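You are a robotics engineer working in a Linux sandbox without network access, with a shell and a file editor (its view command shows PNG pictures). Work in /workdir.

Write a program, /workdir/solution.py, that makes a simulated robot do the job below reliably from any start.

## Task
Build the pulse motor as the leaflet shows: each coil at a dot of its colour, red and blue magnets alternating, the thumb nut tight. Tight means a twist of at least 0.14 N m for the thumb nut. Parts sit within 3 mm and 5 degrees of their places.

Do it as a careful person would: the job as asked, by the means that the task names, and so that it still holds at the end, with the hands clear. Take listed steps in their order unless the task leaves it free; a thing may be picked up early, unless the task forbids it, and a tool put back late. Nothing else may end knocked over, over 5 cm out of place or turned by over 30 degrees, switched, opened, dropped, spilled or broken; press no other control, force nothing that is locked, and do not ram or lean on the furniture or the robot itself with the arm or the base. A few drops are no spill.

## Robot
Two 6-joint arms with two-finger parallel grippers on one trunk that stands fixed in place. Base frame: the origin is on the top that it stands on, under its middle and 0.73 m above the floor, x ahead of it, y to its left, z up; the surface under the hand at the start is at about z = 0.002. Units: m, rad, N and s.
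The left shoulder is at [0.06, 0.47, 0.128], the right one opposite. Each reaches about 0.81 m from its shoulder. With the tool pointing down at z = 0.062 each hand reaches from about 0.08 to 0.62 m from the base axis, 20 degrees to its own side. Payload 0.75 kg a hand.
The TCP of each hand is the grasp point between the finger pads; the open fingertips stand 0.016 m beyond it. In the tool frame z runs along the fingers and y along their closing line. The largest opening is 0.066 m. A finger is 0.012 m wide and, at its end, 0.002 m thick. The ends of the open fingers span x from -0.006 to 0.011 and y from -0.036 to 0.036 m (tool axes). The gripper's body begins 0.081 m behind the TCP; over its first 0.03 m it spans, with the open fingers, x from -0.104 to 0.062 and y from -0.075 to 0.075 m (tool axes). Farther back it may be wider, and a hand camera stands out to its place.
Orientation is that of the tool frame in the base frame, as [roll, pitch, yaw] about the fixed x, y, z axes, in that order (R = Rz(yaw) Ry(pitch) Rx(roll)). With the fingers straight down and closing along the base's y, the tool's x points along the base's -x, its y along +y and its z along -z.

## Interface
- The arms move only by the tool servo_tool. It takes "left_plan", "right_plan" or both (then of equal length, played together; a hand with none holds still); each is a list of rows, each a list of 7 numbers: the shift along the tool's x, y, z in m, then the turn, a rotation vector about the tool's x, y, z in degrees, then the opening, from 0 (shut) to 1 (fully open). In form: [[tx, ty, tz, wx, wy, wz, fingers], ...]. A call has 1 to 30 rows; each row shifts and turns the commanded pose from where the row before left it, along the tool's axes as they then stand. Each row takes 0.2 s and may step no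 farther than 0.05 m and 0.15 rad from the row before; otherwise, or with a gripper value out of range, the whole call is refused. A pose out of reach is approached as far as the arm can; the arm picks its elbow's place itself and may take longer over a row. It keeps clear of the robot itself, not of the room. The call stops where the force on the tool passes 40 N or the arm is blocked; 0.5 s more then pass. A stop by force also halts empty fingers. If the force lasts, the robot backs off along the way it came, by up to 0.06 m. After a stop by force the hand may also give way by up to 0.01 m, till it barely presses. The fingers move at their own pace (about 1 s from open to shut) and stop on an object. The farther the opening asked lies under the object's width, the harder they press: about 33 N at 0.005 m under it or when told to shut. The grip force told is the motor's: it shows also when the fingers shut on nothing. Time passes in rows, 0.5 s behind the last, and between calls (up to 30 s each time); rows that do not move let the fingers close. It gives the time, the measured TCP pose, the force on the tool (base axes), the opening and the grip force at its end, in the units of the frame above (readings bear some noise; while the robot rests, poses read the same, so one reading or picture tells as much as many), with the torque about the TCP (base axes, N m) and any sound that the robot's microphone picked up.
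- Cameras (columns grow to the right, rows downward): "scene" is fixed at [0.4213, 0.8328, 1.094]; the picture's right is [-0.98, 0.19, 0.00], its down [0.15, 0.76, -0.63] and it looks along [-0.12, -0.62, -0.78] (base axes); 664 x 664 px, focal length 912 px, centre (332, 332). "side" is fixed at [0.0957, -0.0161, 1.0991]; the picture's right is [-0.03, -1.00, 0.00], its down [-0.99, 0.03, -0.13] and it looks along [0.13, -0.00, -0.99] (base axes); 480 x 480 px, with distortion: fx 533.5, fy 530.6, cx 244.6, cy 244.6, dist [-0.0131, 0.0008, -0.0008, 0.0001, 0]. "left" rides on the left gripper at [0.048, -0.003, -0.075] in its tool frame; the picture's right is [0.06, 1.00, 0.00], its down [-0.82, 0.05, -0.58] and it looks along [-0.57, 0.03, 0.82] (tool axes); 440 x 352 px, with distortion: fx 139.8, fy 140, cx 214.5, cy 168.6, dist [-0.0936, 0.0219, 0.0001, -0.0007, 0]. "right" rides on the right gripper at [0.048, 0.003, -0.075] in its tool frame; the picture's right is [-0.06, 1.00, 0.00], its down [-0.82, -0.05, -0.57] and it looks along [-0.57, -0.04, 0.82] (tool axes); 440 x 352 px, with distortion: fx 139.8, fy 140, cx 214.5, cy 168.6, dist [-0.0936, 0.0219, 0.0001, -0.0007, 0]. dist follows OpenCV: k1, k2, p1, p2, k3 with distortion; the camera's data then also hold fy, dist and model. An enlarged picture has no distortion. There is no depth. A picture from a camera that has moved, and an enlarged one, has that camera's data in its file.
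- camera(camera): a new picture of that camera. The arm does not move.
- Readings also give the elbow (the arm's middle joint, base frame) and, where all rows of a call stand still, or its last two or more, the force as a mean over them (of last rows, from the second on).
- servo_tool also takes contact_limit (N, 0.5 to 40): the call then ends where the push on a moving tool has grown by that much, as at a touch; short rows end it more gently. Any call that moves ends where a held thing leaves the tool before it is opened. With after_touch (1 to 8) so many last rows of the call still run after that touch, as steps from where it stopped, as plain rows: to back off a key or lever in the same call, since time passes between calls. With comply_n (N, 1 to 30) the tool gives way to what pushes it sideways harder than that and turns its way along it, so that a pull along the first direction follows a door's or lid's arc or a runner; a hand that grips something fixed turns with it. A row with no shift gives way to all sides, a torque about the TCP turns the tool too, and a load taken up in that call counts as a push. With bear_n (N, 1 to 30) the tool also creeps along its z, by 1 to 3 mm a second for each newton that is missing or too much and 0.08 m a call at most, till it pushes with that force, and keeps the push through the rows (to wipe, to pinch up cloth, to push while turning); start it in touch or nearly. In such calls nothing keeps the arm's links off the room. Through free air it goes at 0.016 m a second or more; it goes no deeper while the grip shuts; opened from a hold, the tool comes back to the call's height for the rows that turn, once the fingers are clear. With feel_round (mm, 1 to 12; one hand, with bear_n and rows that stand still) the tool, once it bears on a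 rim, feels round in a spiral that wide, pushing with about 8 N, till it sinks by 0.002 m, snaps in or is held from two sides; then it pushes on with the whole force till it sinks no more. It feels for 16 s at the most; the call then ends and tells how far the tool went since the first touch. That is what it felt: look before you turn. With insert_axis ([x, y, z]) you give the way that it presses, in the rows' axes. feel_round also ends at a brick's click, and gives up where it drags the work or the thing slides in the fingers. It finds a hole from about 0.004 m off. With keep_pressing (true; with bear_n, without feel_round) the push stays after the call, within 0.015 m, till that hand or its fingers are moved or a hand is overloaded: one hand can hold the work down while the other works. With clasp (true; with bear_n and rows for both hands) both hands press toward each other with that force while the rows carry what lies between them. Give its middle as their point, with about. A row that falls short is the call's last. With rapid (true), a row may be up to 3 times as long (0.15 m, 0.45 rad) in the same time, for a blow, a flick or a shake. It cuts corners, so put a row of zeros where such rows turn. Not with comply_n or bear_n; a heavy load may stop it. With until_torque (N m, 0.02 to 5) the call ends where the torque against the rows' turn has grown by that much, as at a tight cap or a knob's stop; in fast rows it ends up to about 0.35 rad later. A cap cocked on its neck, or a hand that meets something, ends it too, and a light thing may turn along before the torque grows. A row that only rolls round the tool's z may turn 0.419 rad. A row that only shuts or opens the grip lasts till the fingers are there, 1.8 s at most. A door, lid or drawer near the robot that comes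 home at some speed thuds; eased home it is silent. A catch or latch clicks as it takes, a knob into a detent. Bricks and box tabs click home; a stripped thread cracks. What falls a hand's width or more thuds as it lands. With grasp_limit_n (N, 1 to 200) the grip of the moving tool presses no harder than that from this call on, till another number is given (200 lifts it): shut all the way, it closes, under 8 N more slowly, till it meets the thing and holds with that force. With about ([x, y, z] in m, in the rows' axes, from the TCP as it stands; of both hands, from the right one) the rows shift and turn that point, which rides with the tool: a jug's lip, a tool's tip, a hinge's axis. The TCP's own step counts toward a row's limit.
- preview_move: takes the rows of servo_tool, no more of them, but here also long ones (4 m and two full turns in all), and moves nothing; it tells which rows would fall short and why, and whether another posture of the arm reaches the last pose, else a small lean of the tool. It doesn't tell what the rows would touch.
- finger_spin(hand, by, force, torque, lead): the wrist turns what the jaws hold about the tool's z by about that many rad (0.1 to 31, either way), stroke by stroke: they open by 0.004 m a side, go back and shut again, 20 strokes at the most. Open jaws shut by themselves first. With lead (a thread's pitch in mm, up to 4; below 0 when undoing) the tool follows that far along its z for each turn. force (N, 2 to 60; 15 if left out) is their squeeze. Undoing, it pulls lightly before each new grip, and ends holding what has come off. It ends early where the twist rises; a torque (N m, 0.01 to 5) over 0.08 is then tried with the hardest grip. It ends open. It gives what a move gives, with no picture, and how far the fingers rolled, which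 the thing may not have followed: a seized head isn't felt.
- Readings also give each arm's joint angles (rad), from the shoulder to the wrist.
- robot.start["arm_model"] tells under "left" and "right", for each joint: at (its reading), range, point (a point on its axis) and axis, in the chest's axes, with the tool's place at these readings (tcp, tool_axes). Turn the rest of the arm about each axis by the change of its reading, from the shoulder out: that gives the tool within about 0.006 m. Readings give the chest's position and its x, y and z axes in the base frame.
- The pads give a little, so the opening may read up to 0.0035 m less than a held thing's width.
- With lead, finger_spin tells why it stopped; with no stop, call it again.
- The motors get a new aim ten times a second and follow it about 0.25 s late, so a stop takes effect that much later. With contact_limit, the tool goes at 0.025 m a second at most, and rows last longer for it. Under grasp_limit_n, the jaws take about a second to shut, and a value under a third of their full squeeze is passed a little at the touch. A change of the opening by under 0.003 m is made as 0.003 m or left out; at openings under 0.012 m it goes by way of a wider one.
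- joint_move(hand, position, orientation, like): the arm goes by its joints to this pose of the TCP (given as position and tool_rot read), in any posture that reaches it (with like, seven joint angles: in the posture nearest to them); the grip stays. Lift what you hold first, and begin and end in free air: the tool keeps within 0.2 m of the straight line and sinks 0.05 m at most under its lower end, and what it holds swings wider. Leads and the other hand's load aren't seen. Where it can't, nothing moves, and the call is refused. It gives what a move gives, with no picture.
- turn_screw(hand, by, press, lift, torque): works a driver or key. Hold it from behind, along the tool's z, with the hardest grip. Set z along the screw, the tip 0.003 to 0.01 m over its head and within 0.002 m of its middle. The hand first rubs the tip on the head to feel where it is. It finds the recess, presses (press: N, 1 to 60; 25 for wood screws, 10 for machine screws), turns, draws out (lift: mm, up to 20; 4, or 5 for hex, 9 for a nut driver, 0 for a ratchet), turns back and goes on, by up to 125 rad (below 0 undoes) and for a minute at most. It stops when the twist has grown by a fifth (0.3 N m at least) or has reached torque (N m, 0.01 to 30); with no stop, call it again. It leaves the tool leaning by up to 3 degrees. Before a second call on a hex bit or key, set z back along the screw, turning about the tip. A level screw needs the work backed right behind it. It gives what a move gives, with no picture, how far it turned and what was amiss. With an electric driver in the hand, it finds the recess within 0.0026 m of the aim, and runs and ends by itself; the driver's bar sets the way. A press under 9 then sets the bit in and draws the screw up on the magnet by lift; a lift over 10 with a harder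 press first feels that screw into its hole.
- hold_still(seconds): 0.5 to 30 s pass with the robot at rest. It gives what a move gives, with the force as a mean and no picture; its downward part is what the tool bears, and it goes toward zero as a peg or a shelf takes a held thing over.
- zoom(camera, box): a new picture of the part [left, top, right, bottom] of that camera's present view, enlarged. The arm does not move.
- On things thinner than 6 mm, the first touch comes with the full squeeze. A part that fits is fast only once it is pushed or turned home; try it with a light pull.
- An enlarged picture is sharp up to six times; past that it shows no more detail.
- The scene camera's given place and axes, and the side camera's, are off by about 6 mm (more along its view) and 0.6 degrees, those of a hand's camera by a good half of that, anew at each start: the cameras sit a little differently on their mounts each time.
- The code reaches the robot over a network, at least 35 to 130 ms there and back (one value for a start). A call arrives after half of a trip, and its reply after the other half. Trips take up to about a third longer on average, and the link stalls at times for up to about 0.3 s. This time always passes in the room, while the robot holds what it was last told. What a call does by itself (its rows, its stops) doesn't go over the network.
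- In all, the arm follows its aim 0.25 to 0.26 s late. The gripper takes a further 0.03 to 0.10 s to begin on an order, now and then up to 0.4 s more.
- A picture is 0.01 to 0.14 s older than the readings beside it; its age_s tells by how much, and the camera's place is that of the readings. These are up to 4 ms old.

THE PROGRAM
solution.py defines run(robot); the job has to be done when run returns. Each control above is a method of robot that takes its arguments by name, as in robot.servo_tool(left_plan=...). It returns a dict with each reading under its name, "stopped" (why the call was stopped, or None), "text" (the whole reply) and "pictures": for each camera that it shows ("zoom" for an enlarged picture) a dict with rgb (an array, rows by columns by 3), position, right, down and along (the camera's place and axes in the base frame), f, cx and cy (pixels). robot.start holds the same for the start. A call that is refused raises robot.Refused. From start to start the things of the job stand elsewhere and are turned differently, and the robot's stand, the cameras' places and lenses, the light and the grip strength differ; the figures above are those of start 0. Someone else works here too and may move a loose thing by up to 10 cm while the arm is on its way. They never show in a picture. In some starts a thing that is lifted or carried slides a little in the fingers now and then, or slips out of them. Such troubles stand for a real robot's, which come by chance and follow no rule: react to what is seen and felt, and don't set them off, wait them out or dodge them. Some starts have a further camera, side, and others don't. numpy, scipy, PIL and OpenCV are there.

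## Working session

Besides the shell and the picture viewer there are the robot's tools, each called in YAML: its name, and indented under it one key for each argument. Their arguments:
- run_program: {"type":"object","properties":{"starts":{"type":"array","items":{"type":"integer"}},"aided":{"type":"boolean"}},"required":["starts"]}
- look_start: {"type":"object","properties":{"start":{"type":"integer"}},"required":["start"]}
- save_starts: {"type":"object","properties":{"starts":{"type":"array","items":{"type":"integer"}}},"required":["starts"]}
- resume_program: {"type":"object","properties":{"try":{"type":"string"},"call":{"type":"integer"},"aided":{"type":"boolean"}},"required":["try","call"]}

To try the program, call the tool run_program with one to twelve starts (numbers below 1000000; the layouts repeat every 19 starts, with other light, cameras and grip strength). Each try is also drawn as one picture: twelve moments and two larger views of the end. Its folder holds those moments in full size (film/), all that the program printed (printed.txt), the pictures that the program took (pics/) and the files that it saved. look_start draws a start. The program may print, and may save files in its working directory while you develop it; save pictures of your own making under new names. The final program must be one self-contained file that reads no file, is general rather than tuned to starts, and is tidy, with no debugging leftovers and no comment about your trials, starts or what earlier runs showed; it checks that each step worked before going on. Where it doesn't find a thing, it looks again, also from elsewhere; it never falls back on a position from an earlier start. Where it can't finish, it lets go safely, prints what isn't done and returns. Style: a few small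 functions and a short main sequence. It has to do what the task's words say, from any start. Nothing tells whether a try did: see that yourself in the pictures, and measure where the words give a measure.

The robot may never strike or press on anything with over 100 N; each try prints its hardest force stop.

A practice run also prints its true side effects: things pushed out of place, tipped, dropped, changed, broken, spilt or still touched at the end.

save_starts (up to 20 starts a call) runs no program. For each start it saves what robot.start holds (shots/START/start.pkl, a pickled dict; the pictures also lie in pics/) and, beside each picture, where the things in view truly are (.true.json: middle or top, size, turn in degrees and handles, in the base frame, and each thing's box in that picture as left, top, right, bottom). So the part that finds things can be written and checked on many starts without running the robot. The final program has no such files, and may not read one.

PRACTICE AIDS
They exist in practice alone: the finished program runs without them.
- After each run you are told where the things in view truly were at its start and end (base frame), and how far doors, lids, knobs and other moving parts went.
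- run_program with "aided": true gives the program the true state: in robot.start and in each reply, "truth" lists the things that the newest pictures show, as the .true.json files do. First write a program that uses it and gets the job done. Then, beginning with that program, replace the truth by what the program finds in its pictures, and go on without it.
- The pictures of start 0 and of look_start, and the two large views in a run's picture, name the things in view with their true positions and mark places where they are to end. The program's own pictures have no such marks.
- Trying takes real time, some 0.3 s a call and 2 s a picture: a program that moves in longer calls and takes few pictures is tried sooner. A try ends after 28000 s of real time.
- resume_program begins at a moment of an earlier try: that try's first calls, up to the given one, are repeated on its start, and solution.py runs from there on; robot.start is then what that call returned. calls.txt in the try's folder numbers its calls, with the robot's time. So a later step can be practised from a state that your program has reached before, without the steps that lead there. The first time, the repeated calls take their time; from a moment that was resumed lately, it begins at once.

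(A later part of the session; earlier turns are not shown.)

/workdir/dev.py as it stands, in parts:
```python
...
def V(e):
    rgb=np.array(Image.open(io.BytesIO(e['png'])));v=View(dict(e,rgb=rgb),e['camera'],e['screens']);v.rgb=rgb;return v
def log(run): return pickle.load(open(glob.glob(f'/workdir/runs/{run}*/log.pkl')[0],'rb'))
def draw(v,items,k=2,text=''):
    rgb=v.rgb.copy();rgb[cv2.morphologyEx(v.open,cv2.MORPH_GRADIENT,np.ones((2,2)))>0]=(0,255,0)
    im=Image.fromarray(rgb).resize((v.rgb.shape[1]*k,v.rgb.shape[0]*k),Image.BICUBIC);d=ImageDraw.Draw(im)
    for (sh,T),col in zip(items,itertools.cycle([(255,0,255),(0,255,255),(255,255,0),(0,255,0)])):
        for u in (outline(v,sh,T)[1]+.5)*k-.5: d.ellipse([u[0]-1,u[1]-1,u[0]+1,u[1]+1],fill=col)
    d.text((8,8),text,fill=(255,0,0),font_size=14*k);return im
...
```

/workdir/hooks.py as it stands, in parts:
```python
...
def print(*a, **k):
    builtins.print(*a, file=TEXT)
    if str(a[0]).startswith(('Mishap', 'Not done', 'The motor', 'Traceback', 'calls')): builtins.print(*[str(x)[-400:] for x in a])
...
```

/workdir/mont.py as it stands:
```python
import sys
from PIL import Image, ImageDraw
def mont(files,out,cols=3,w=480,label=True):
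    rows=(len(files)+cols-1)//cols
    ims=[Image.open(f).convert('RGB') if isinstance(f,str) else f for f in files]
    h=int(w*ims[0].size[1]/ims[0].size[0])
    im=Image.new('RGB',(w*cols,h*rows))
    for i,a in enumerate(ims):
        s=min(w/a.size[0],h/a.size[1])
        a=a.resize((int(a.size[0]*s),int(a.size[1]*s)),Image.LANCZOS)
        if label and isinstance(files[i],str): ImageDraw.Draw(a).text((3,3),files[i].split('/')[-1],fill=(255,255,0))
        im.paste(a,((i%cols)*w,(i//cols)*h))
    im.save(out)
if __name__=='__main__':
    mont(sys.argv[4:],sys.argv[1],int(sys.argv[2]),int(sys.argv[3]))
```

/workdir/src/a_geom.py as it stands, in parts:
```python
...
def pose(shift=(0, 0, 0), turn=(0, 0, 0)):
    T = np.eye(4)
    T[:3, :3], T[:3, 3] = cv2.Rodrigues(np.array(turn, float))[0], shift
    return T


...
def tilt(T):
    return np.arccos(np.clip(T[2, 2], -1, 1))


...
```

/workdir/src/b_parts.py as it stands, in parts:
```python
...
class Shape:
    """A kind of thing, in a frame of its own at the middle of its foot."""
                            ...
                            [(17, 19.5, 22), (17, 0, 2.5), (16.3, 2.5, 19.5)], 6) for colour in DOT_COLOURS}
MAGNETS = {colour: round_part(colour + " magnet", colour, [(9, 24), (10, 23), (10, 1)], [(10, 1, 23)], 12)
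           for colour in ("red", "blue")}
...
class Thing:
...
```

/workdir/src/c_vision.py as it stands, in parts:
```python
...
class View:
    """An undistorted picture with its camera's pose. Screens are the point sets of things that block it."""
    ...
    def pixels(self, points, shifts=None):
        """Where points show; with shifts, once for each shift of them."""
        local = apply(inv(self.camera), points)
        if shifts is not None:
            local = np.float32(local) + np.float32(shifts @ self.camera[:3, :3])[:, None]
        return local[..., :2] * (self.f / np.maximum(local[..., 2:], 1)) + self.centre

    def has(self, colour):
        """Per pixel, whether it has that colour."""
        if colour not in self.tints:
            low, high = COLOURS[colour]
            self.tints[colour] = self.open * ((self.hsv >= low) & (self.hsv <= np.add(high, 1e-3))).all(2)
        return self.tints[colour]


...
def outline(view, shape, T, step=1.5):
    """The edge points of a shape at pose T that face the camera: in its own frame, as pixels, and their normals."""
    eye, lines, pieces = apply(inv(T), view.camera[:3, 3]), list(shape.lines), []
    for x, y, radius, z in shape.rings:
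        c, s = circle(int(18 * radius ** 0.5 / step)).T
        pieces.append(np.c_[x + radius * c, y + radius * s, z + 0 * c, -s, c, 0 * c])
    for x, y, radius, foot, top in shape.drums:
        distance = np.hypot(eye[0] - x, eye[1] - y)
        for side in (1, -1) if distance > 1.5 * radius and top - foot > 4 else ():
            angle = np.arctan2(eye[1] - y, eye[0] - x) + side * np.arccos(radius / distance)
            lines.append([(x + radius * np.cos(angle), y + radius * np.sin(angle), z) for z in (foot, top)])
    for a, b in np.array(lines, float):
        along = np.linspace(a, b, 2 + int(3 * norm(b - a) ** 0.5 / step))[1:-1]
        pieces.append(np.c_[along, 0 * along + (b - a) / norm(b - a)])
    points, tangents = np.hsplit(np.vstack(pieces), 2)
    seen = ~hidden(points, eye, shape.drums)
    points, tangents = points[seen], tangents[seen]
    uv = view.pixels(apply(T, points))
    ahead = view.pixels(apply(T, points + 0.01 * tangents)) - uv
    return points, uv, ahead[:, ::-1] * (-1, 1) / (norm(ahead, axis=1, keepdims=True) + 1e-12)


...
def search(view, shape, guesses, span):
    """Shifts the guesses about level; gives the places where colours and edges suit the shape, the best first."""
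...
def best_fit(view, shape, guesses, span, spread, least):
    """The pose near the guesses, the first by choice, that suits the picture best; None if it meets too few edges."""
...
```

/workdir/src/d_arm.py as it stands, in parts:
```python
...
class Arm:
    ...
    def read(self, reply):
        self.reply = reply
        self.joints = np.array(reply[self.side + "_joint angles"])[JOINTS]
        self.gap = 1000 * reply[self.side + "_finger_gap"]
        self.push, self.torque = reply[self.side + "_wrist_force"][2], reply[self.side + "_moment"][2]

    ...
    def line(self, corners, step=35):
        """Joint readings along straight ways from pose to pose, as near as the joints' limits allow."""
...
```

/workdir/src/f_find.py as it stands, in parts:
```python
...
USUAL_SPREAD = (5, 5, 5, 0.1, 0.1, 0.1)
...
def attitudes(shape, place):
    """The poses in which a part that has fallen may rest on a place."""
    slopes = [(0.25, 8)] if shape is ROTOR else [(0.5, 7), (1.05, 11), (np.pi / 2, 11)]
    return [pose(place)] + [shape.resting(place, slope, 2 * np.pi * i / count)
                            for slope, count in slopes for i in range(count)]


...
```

View /workdir/v/a.png

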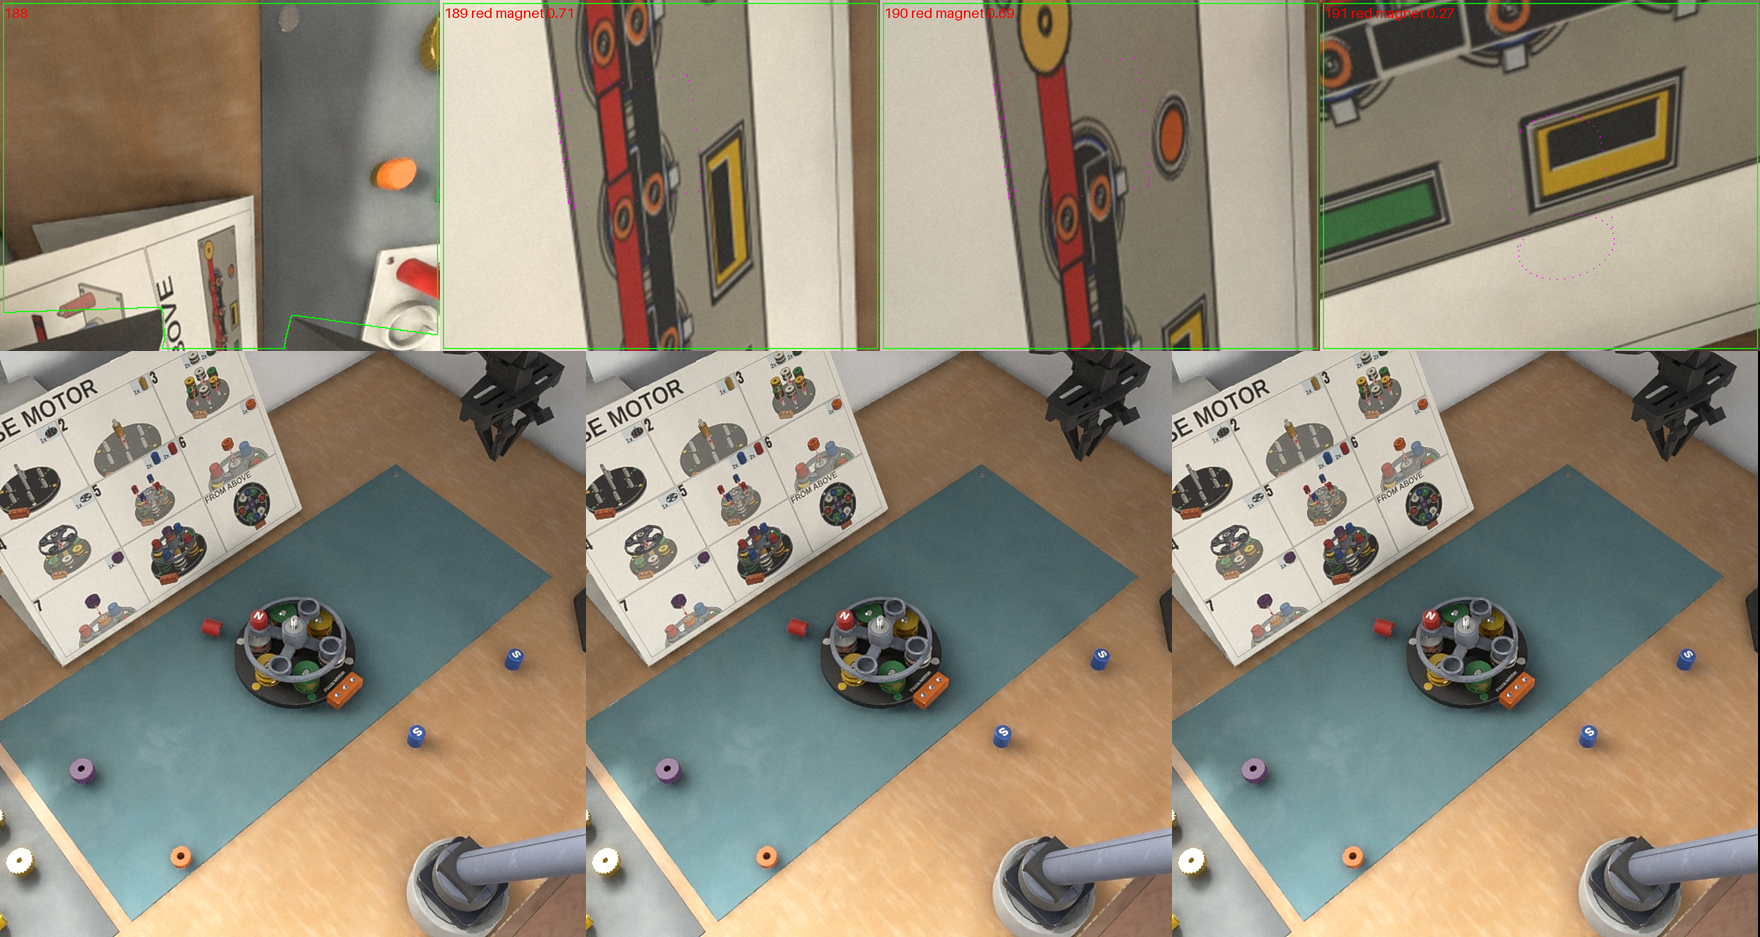

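```bash
cd /workdir; sed -n 253,262p runs/015_start6/log.txt | cut -c1-150; grep -n -A14 "INJECT red" runs/015_start5/log.txt | cut -c1-120;  grep -n -A10 "INJECT red" runs/015_start1/log.txt | cut -c1-120; grep -n -A10 "left the tool; the comm.*one.$" runs/015_start3/log.txt | cut -c1-120; cat bench_fit.py; cat ds.py; nproc
```

```text
STATE t337 337 490.7
   [pic 122 base q 0.78 c 1.00]
  host [-1.61  0.58 -1.92 -0.28  0.71  0.28] [291.05 -52.97   2.68]
   [pic 124 green coil q 0.60 c 1.00]
   [pic 125 green coil q 0.41 c 0.86]
   [pic 126 green coil q 0.33 c 0.60]
   [pic 128 green coil q 0.69 c 1.00]
   [pic 129 green coil q 0.76 c 0.57]
  found green coil [306.91 -64.83  35.47] tilt 90 low 18.4
Mishap: no green coil is to be seen where a hand can get at it.
241:INJECT red magnet at [382.6  -25.61 137.52] [('red magnet plug', [0.375, -0.027, 0.05], 90), ('red magnet plug', [0.
242-Mishap: injected drop of the red magnet.
243-   at call 320
244-STATE t321 321 479.7
245-   [pic 125 rotor q 0.96 c 1.00]
246-  host [-0.72  0.94  0.39  0.32  0.24  3.76] [350.84   8.53  44.49]
247-   [pic 127 red magnet q 0.52 c 1.00]
248-   [pic 128 red magnet q 0.49 c 0.22]
249-   [pic 130 red magnet q 0.52 c 1.00]
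250-   [pic 131 red magnet q 0.42 c 0.27]
251-   [pic 133 red magnet q 0.57 c 0.35]
252-   [pic 135 red magnet q 0.36 c 1.00]
253-   [pic 138 red magnet q 0.39 c 0.56]
254-   [pic 139 red magnet q 0.46 c 0.33]
255-   [pic 142 red magnet q 0.52 c 0.54]
220:INJECT red magnet at [ 260.12 -114.9   145.05] [('red magnet plug', [0.119, -0.008, 0.012], 0), ('red magnet plug', 
221-Mishap: injected drop of the red magnet.
222-   at call 315
223-STATE t316 316 499.3
224-   [pic 109 rotor q 0.95 c 1.00]
225-  host [-0.49  0.66 -0.46 -0.21 -0.3  -0.05] [369.34 -65.27  44.39]
226-   [pic 113 red magnet q 0.31 c 0.00]
227-   [pic 116 red magnet q 0.80 c 0.00]
228-   [pic 117 red magnet q 0.60 c 0.43]
229-   [pic 118 red magnet q 0.54 c 0.00]
230-   [pic 119 red magnet q 0.63 c 0.00]
271:   <355 servo_tool heard: thud | stopped in row 7 (right hand): the held thing left the tool; the commanded pose is 
272:Mishap: the right arm stopped: stopped in row 7 (right hand): the held thing left the tool; the commanded pose is no
273-   at call 355
274-STATE t356 356 530.5
275-   [pic 125 rotor q 0.94 c 1.00]
276-  host [-0.22  0.21  0.15 -0.27  0.13 -0.12] [334.13   6.62  43.64]
277-   [pic 127 red magnet q 0.46 c 1.00]
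278-   [pic 129 red magnet q 0.69 c 1.00]
279-  found red magnet [ 193.66 -157.81  -26.19] tilt 99 low -37.9
280-   [pic 131 red magnet q 0.35 c 0.52]
281-   [pic 133 red magnet q 0.38 c 1.00]
282-   [pic 134 red magnet q 0.55 c 0.00]
from dev import *
from multiprocessing import Pool
D=[d for d in pickle.load(open('ds.pkl','rb')) if d[4]>0.65 and d[2]['name']!='rotor']
LOGS={r:log(r) for r in {d[0] for d in D}}
SH={s.shape.name:s.shape for s in SEATS}
def one(k):
    d=D[k];rng=np.random.default_rng(k);v=V(LOGS[d[0]][d[1]]);sh=SH[d[2]['name']];mid=up(sh.height/2)
    g=pose(rng.uniform(-1,1,3)*[5,5,6])@d[3]@mid@pose(turn=np.r_[rng.normal(0,.08,2),0])@inv(mid)
    t=time.time();T=locate(v,sh,g);t=time.time()-t
    if T is None: return k,99,99,t
    E=inv(d[3]@mid)@T@mid
    return k,norm(E[:3,3]),np.degrees(tilt(E)),t
def locate(v,sh,g): return best_fit(v,sh,[up(z)@g for z in (0,-4,4)],9,(5,5,5,.1,.1,.1),0.5)
if __name__=='__main__':
    R=np.array(Pool(2).map(one,range(0,len(D),2)))
    bad=(R[:,1]>0.8)|(R[:,2]>2)
    print('n',len(R),'bad',bad.sum(),'none',(R[:,1]==99).sum(),'t %.2f'%R[:,3].mean(),'median',np.median(R[:,1:3],0))
    for r in R[bad][:14]: d=D[int(r[0])];print('  ',d[0],d[1],d[2]['name'],'q %.2f'%d[4],r[1:3])
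# dataset of (view, shape, best pose, q) from logs
from dev import *
from multiprocessing import Pool
rng=np.random.default_rng(0)
def one(run):
    L=log(run);out=[]
    for i,e in enumerate(L):
        if not e['fits']: continue
        names={f[0]['name'] for f in e['fits']}
        f=max(e['fits'],key=lambda f:f[3]);sh=Shape(**f[0])
        if len(names)>1 or sh.name in('leaflet','base'): continue
        d=norm(e['camera'][:3,3]-f[2][:3,3])
        if d>170: continue
        v=V(e);best=(f[3],f[2])
        for k in range(6 if f[3]>0.85 else 60):
            g=best[1]@pose(rng.normal(0,2,3),np.r_[rng.normal(0,.06,2),0])
            T,q=refine(v,sh,g,(5,5,5,.15,.15,.1 if sh.repeat else 1e-4),(20,14,10,8,6,4,3,2,2))
            if q>best[0]+0.02: best=(q,T)
        out.append((run,i,f[0],best[1],best[0],f[3],d,colour_share(v,sh,best[1],np.zeros((1,3)))[0]))
    return out
if __name__=='__main__':
    runs=[r.split('/')[-1] for r in sorted(glob.glob('runs/010*')+glob.glob('runs/013*'))]
    D=sum(Pool(2).map(one,runs),[]);pickle.dump(D,open('ds.pkl','wb'))
    for n in sorted({d[2]['name'] for d in D}):
        X=[d for d in D if d[2]['name']==n];print(n,len(X),'q',np.sort([d[4] for d in X])[:5],'share',np.sort([d[7] for d in X])[:6])
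    for d in D:
        if d[4]>d[5]+0.06: print(d[0],d[1],d[2]['name'],'%.2f -> %.2f share %.2f'%(d[5],d[4],d[7]))
2
```

```bash
cd /workdir && cat > x.py <<'E'
from dev import *
ims=[]
for run,ids in (('015_start6',(122,124,128,129)),('015_start5',(125,127)),('015_start3',(127,129))):
    L=log(run)
    for i in ids:
        e=L[i];f=sorted(e['fits'],key=lambda f:-f[3])[:1]
        ims.append(draw(V(e),[(Shape(**x[0]),x[2]) for x in f],1,f'{run} {i} '+' '.join('%s %.2f'%(x[0]['name'],x[3]) for x in f)))
mont(ims,'v/a.png',4,440)
E
python3 x.py; time python3 bench_fit.py
```

```text
n 217 bad 6 none 0 t 0.27 median [0.01 0.02]
   010_start14 101 red magnet q 0.88 [0.5  2.61]
   013_start1 65 spacer q 0.72 [1.16 2.67]
   013_start1 88 yellow coil q 0.96 [11.39  0.83]
   013_start2 126 blue magnet q 0.78 [1.05 3.01]
   013_start6 85 green coil q 0.91 [ 3.88 12.45]
   013_start6 105 red magnet q 0.96 [1.68 5.06]
real	0m31.853s
user	1m0.909s
sys	0m0.318s
```

View /workdir/v/a.png

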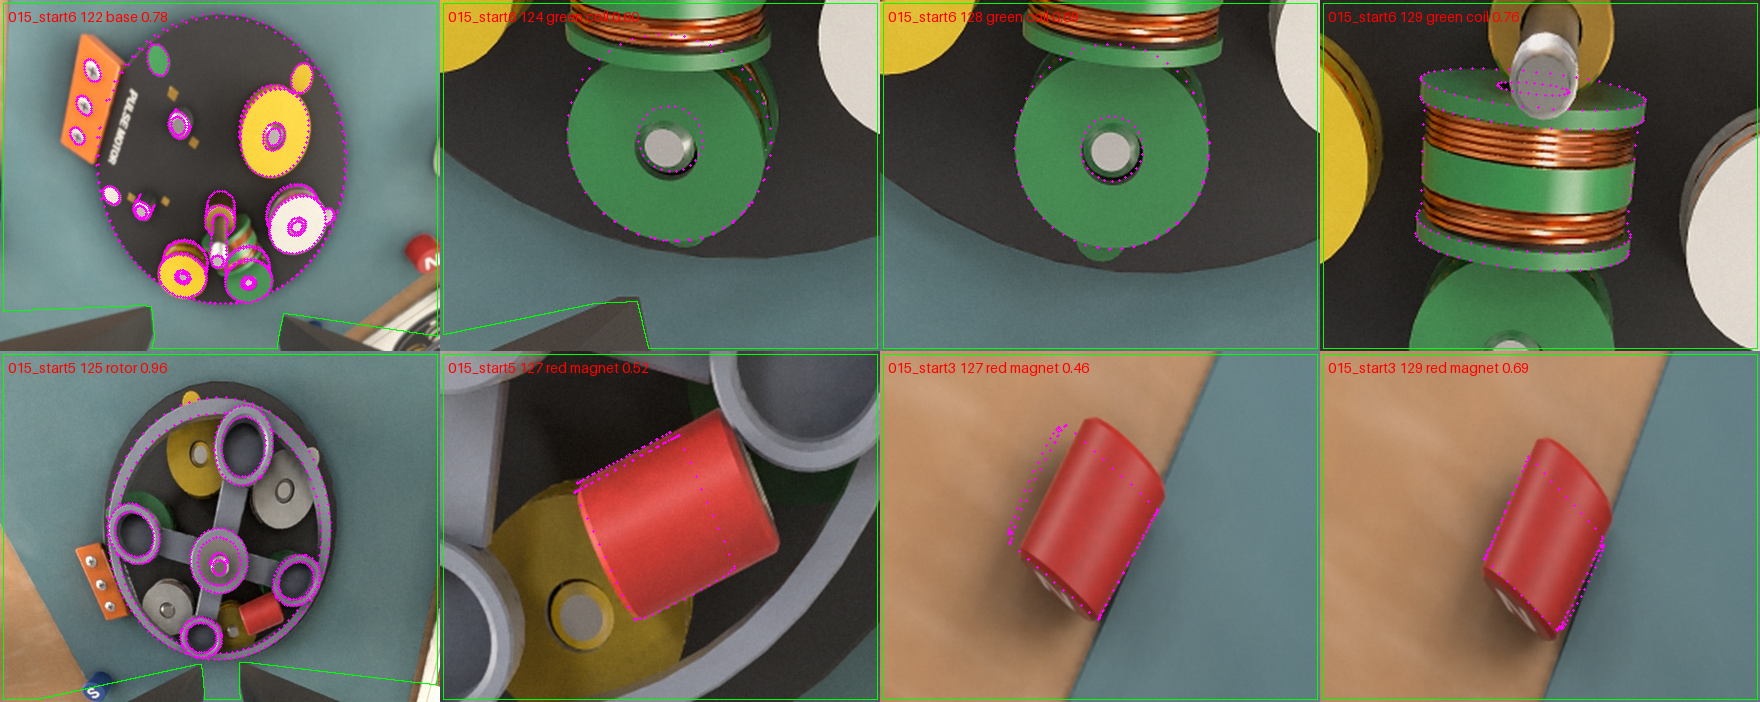

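```bash
cd /workdir && cp -r src keep/src015 && cat > t_lie.py <<'E'
from dev import *
import sys
CASES=[('015_start5',(375,-27,50)),('015_start3',(197,-165,10)),('015_start1',(139,7,10)),('015_start2',(446,-21,12))]
sh=MAGNETS['red']; ims=[]
for run,true in CASES:
    L=log(run); n=0
    for i,e in enumerate(L):
        if i<108 or e['f']<600 or not e['fits'] or e['fits'][0][0]['name']!='red magnet' or (run!='015_start1' and i<126): continue
        v=V(e); uv=v.pixels([true])[0]
        if not(60<uv[0]<380 and 60<uv[1]<290) or n>3: continue
        n+=1; eye=v.camera[:3,3]
        m=v.has('red'); ys,xs=np.nonzero(m); 
        if len(xs)<100: continue
        ray=v.camera[:3,:3]@np.r_[(np.array([np.median(xs),np.median(ys)])-v.centre)/v.f,1]
        G=[]
        for z in ((1,18,44) if true[2]>30 else (1,)):
            for T in attitudes(sh,(0,0,z)):
                mid=Thing(sh,T).middle; p=eye+ray*(mid[2]-eye[2])/ray[2]; G.append(pose(p-mid)@T)
        t=time.time(); G=search(v,sh,G,5)[:12]
        T=best_fit(v,sh,G,4,USUAL_SPREAD,0); 
        print(run,i,Thing(sh,T).middle-true,'tilt %.0f q %.2f t %.1f'%(np.degrees(tilt(T)),v.q,time.time()-t),T[:3,2])
        ims.append(draw(v,[(sh,T)],1,f'{run} {i} {v.q:.2f}'))
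mont(ims,'v/a.png',4,440)
E
python3 t_lie.py
sed -i 's/2 + int(3 \* norm(b - a) \*\* 0.5 \/ step)/2 + int((3 if shape.repeat else 7) * norm(b - a) ** 0.5 \/ step)/' src/c_vision.py
sed -i 's/\[(9, 24), (10, 23), (10, 1)\]/[(9, 24), (10, 23), (10, 1), (9, 0)]/' src/b_parts.py
echo; python3 t_lie.py; python3 bench_fit.py
```

```text
015_start5 127 [-4.13 -2.02  0.97] tilt 90 q 0.85 t 0.4 [-0.98 -0.19 -0.01]
015_start5 130 [-4.42 -0.23  1.45] tilt 91 q 0.84 t 0.4 [-0.98 -0.2  -0.01]
015_start5 133 [-3.39 -3.61 11.01] tilt 92 q 0.73 t 0.4 [-0.98 -0.18 -0.03]
015_start5 135 [-4.41 -1.6   2.45] tilt 85 q 0.81 t 0.5 [-0.98 -0.16  0.1 ]
015_start3 127 [ 1.94  1.17 -0.33] tilt 90 q 0.86 t 0.3 [-0.12 -0.99 -0.01]
015_start3 129 [ 1.29  1.37 -1.15] tilt 91 q 0.79 t 0.3 [-0.12 -0.99 -0.03]
015_start3 131 [ 0.23  0.15 -0.55] tilt 93 q 0.67 t 0.3 [-0.06 -1.   -0.04]
015_start3 133 [ 1.05  1.23 -0.16] tilt 91 q 0.77 t 0.3 [-0.12 -0.99 -0.01]
015_start1 122 [-6.87 -3.8  -5.01] tilt 58 q 0.49 t 0.4 [0.85 0.   0.53]
015_start1 151 [-2.74  2.24 -0.37] tilt 89 q 0.85 t 0.3 [-0.2   0.98  0.01]
015_start1 152 [-2.46  2.29 -1.09] tilt 89 q 0.84 t 0.3 [-0.2   0.98  0.01]
015_start1 153 [-2.78  2.   -0.44] tilt 89 q 0.84 t 0.3 [-0.2   0.98  0.01]

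015_start5 127 [-4.14 -2.02  1.04] tilt 90 q 0.88 t 0.5 [-0.98 -0.19 -0.  ]
015_start5 130 [-5.4  -0.42  1.45] tilt 89 q 0.86 t 0.5 [0.98 0.2  0.01]
015_start5 133 [-4.43 -2.65  1.17] tilt 91 q 0.82 t 0.5 [-0.98 -0.18 -0.02]
015_start5 135 [-4.48 -1.84  1.84] tilt 90 q 0.72 t 0.5 [-0.98 -0.19 -0.  ]
015_start3 127 [ 1.91  1.22 -0.66] tilt 90 q 0.91 t 0.4 [-0.12 -0.99 -0.01]
015_start3 129 [ 1.34  1.1  -0.65] tilt 90 q 0.88 t 0.4 [-0.12 -0.99 -0.  ]
015_start3 131 [ 1.25 -0.43 -2.04] tilt 90 q 0.84 t 0.4 [-0.12 -0.99 -0.  ]
015_start3 133 [1.14 1.45 0.27] tilt 89 q 0.75 t 0.4 [-0.12 -0.99  0.01]
015_start1 122 [-13.22 -10.29   6.73] tilt 24 q 0.37 t 0.4 [-0.35 -0.22  0.91]
015_start1 151 [-2.85  1.97  0.08] tilt 90 q 0.89 t 0.4 [-0.2   0.98  0.01]
015_start1 152 [-2.52  2.1  -0.82] tilt 90 q 0.87 t 0.4 [-0.2   0.98  0.  ]
015_start1 153 [-2.82  1.84 -0.21] tilt 90 q 0.87 t 0.4 [-0.2   0.98  0.  ]
n 217 bad 11 none 0 t 0.27 median [0.02 0.03]
   010_start14 101 red magnet q 0.88 [0.5 2.6]
   013_start1 65 spacer q 0.72 [0.91 2.52]
   013_start2 116 red magnet q 0.83 [4.24 8.35]
   013_start3 111 red magnet q 0.76 [1.21 3.8 ]
   013_start4 135 thumb nut q 0.86 [0.58 2.81]
   013_start6 59 spacer q 0.70 [0.74 3.45]
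   013_start6 85 green coil q 0.91 [ 3.88 12.45]
   013_start6 105 red magnet q 0.96 [1.63 5.06]
   013_start6 127 thumb nut q 0.89 [0.45 2.62]
   013_start6 134 thumb nut q 0.82 [0.52 2.25]
   013_start6 138 thumb nut q 0.80 [2.53 2.81]
```

View /workdir/v/a.png

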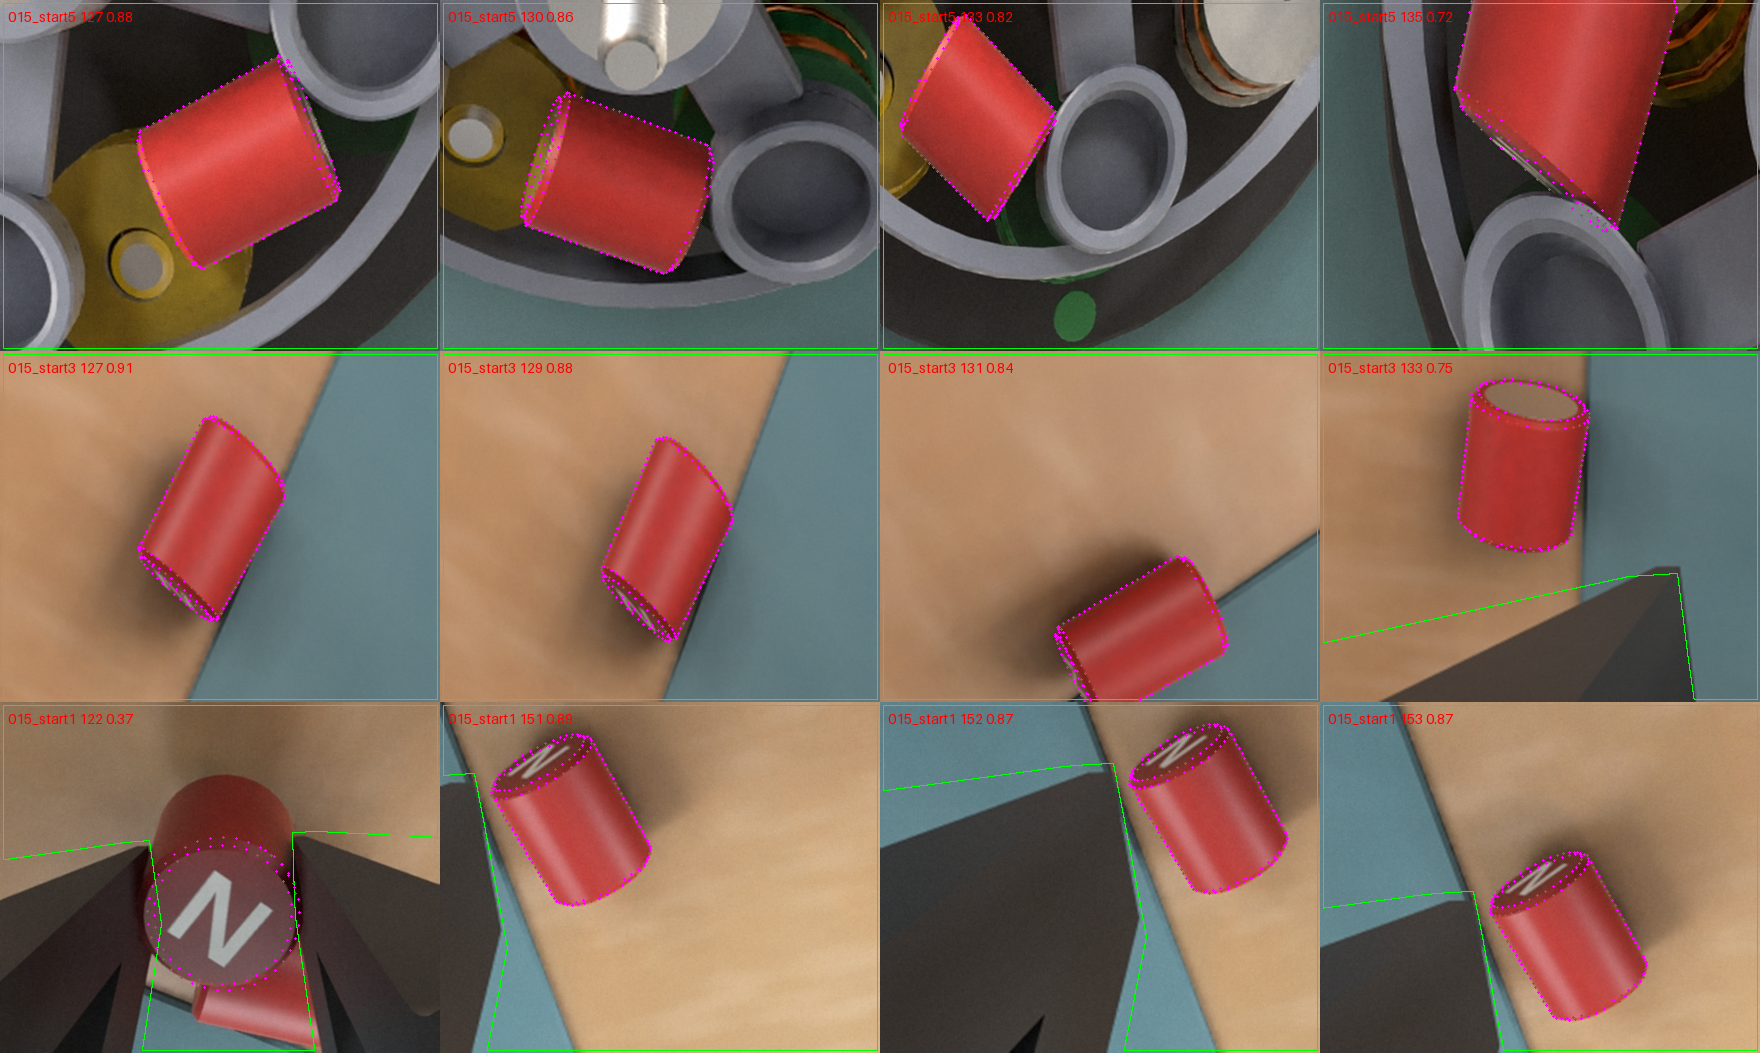

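```bash
cd /workdir && cp keep/src015/c_vision.py src/c_vision.py && cat > x.py <<'E'
from dev import *
import json
ims=[]
for s in range(19):
    st=pickle.load(open(f'shots/{s}/start.pkl','rb')); p=st['pictures']['scene']
    C=np.eye(4);C[:3,:3]=np.transpose([p[k] for k in('right','down','along')]);C[:3,3]=1000*np.array(p['position'])
    v=View(p,C)
    X,Y=np.mgrid[750:0:-3,900:-450:-3]
    uv=v.pixels(np.dstack([X,Y,0*X]))
    im=Image.fromarray(cv2.remap(p['rgb'],np.float32(uv),None,cv2.INTER_LINEAR));d=ImageDraw.Draw(im);d.text((3,3),str(s),fill=(255,0,0),font_size=20)
    for y in (300,600): d.line([((900-y)/3,0),((900-y)/3,250)],fill=(0,255,0))
    d.line([(0,250/3),(450,250/3)],fill=(0,255,0))
    ims.append(im)
mont(ims,'v/a.png',4,450)
E
python3 x.py
```

```text
(no output)
```

View /workdir/v/a.png

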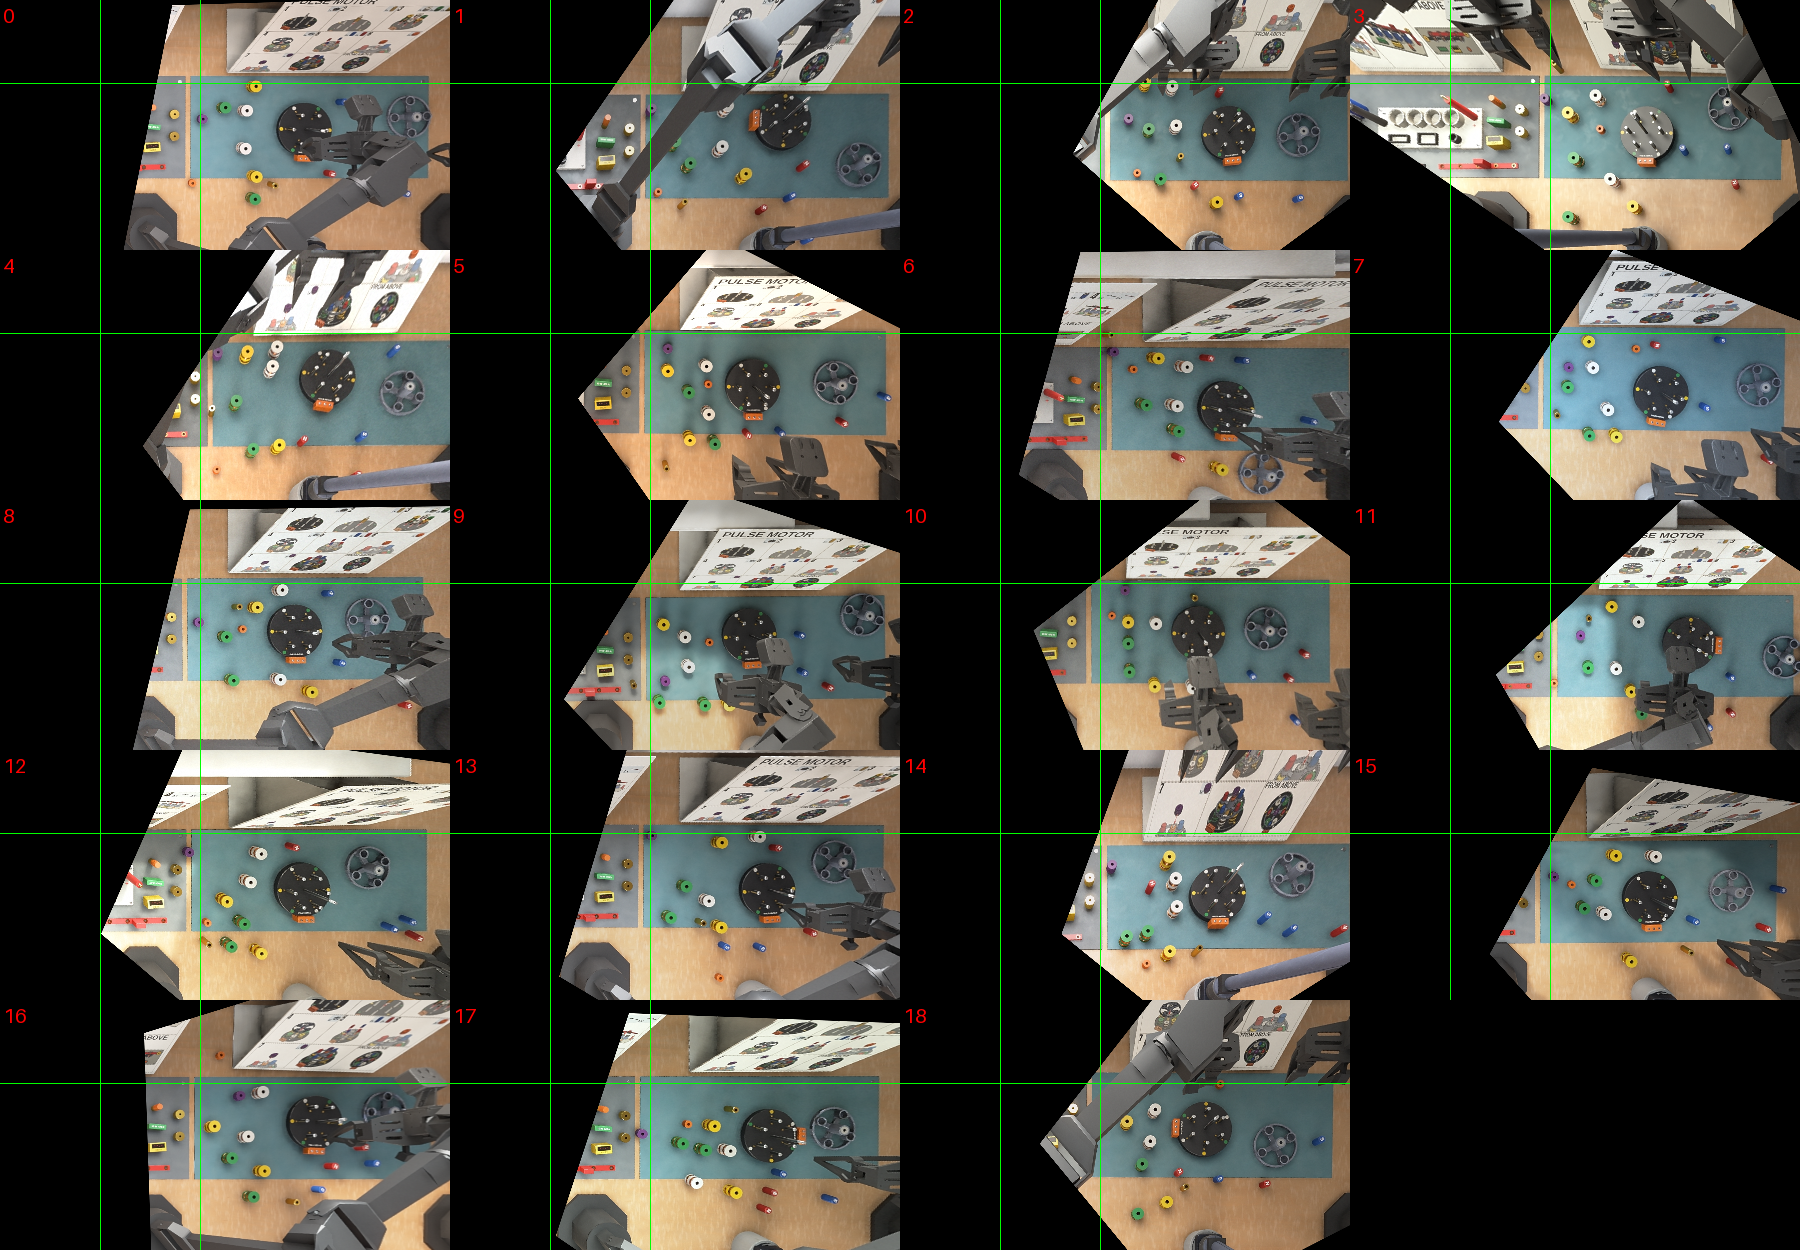

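```bash
cd /workdir && python3 - <<'E'
import glob,re,collections
D=collections.defaultdict(list)
for f in glob.glob('runs/01[45]*/log.txt'):
    L=open(f).read().split('\n')
    for i,l in enumerate(L):
        if l.startswith('STATE s0'): break
        m=re.match(r'\s+\[pic (\d+) (.*) q ([\d.]+) c ([\d.]+)',l)
        if m and m[2] not in('base',): D[m[2]].append((float(m[4]),float(m[3]),f.split('/')[1][4:],m[1]))
for k,v in D.items():
    a=[x for x in v if x[1]>0.65]
    print(k,len(a),len(v)-len(a),'low c',sorted(a)[:3],'low q',sorted(x[1] for x in a)[:3],'rejected',sorted([(x[1],x[0]) for x in v if x[1]<=.65])[-3:])
E
```

```text
leaflet 14 0 low c [(0.87, 1.0, 'start3', '17'), (0.9, 0.99, 'start1', '18'), (1.0, 0.87, 'start2', '18')] low q [0.87, 0.88, 0.91] rejected []
spacer 16 39 low c [(0.0, 0.66, 'start2', '47'), (0.0, 0.69, 'start4', '35'), (0.43, 0.92, 'start1', '53')] low q [0.66, 0.69, 0.86] rejected [(0.53, 0.46), (0.54, 0.08), (0.56, 0.36)]
white coil 29 17 low c [(0.09, 0.75, 'start5', '35'), (0.62, 0.92, 'start12', '45'), (0.69, 0.87, 'start19', '48')] low q [0.75, 0.81, 0.81] rejected [(0.54, 0.9), (0.57, 0.29), (0.59, 0.61)]
collar 14 38 low c [(0.71, 0.99, 'start18', '21'), (0.93, 0.98, 'start9', '43'), (0.93, 0.99, 'start5', '52')] low q [0.91, 0.92, 0.98] rejected [(0.49, 0.15), (0.52, 0.36), (0.57, 0.42)]
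blue magnet 28 7 low c [(0.71, 0.89, 'start13', '27'), (0.71, 0.96, 'start16', '27'), (0.79, 0.81, 'start1', '25')] low q [0.78, 0.78, 0.8] rejected [(0.45, 0.5), (0.46, 0.43), (0.48, 0.5)]
rotor 14 0 low c [(1.0, 0.96, 'start16', '34'), (1.0, 0.97, 'start10', '35'), (1.0, 0.97, 'start17', '40')] low q [0.96, 0.97, 0.97] rejected []
red magnet 28 11 low c [(0.79, 0.99, 'start17', '35'), (0.88, 0.94, 'start17', '32'), (0.9, 0.87, 'start6', '48')] low q [0.78, 0.81, 0.82] rejected [(0.5, 0.36), (0.52, 0.36), (0.54, 0.29)]
yellow coil 28 0 low c [(0.8, 0.95, 'start12', '40'), (0.81, 0.89, 'start6', '33'), (0.86, 0.84, 'start16', '52')] low q [0.8, 0.81, 0.82] rejected []
thumb nut 14 5 low c [(0.75, 0.82, 'start10', '54'), (0.86, 0.79, 'start6', '60'), (0.89, 0.86, 'start12', '67')] low q [0.77, 0.79, 0.82] rejected [(0.44, 0.42), (0.46, 0.4), (0.5, 0.5)]
green coil 28 2 low c [(0.59, 0.88, 'start18', '54'), (0.66, 0.91, 'start4', '55'), (0.7, 0.93, 'start19', '40')] low q [0.79, 0.8, 0.8] rejected [(0.43, 0.14), (0.48, 0.25)]
```

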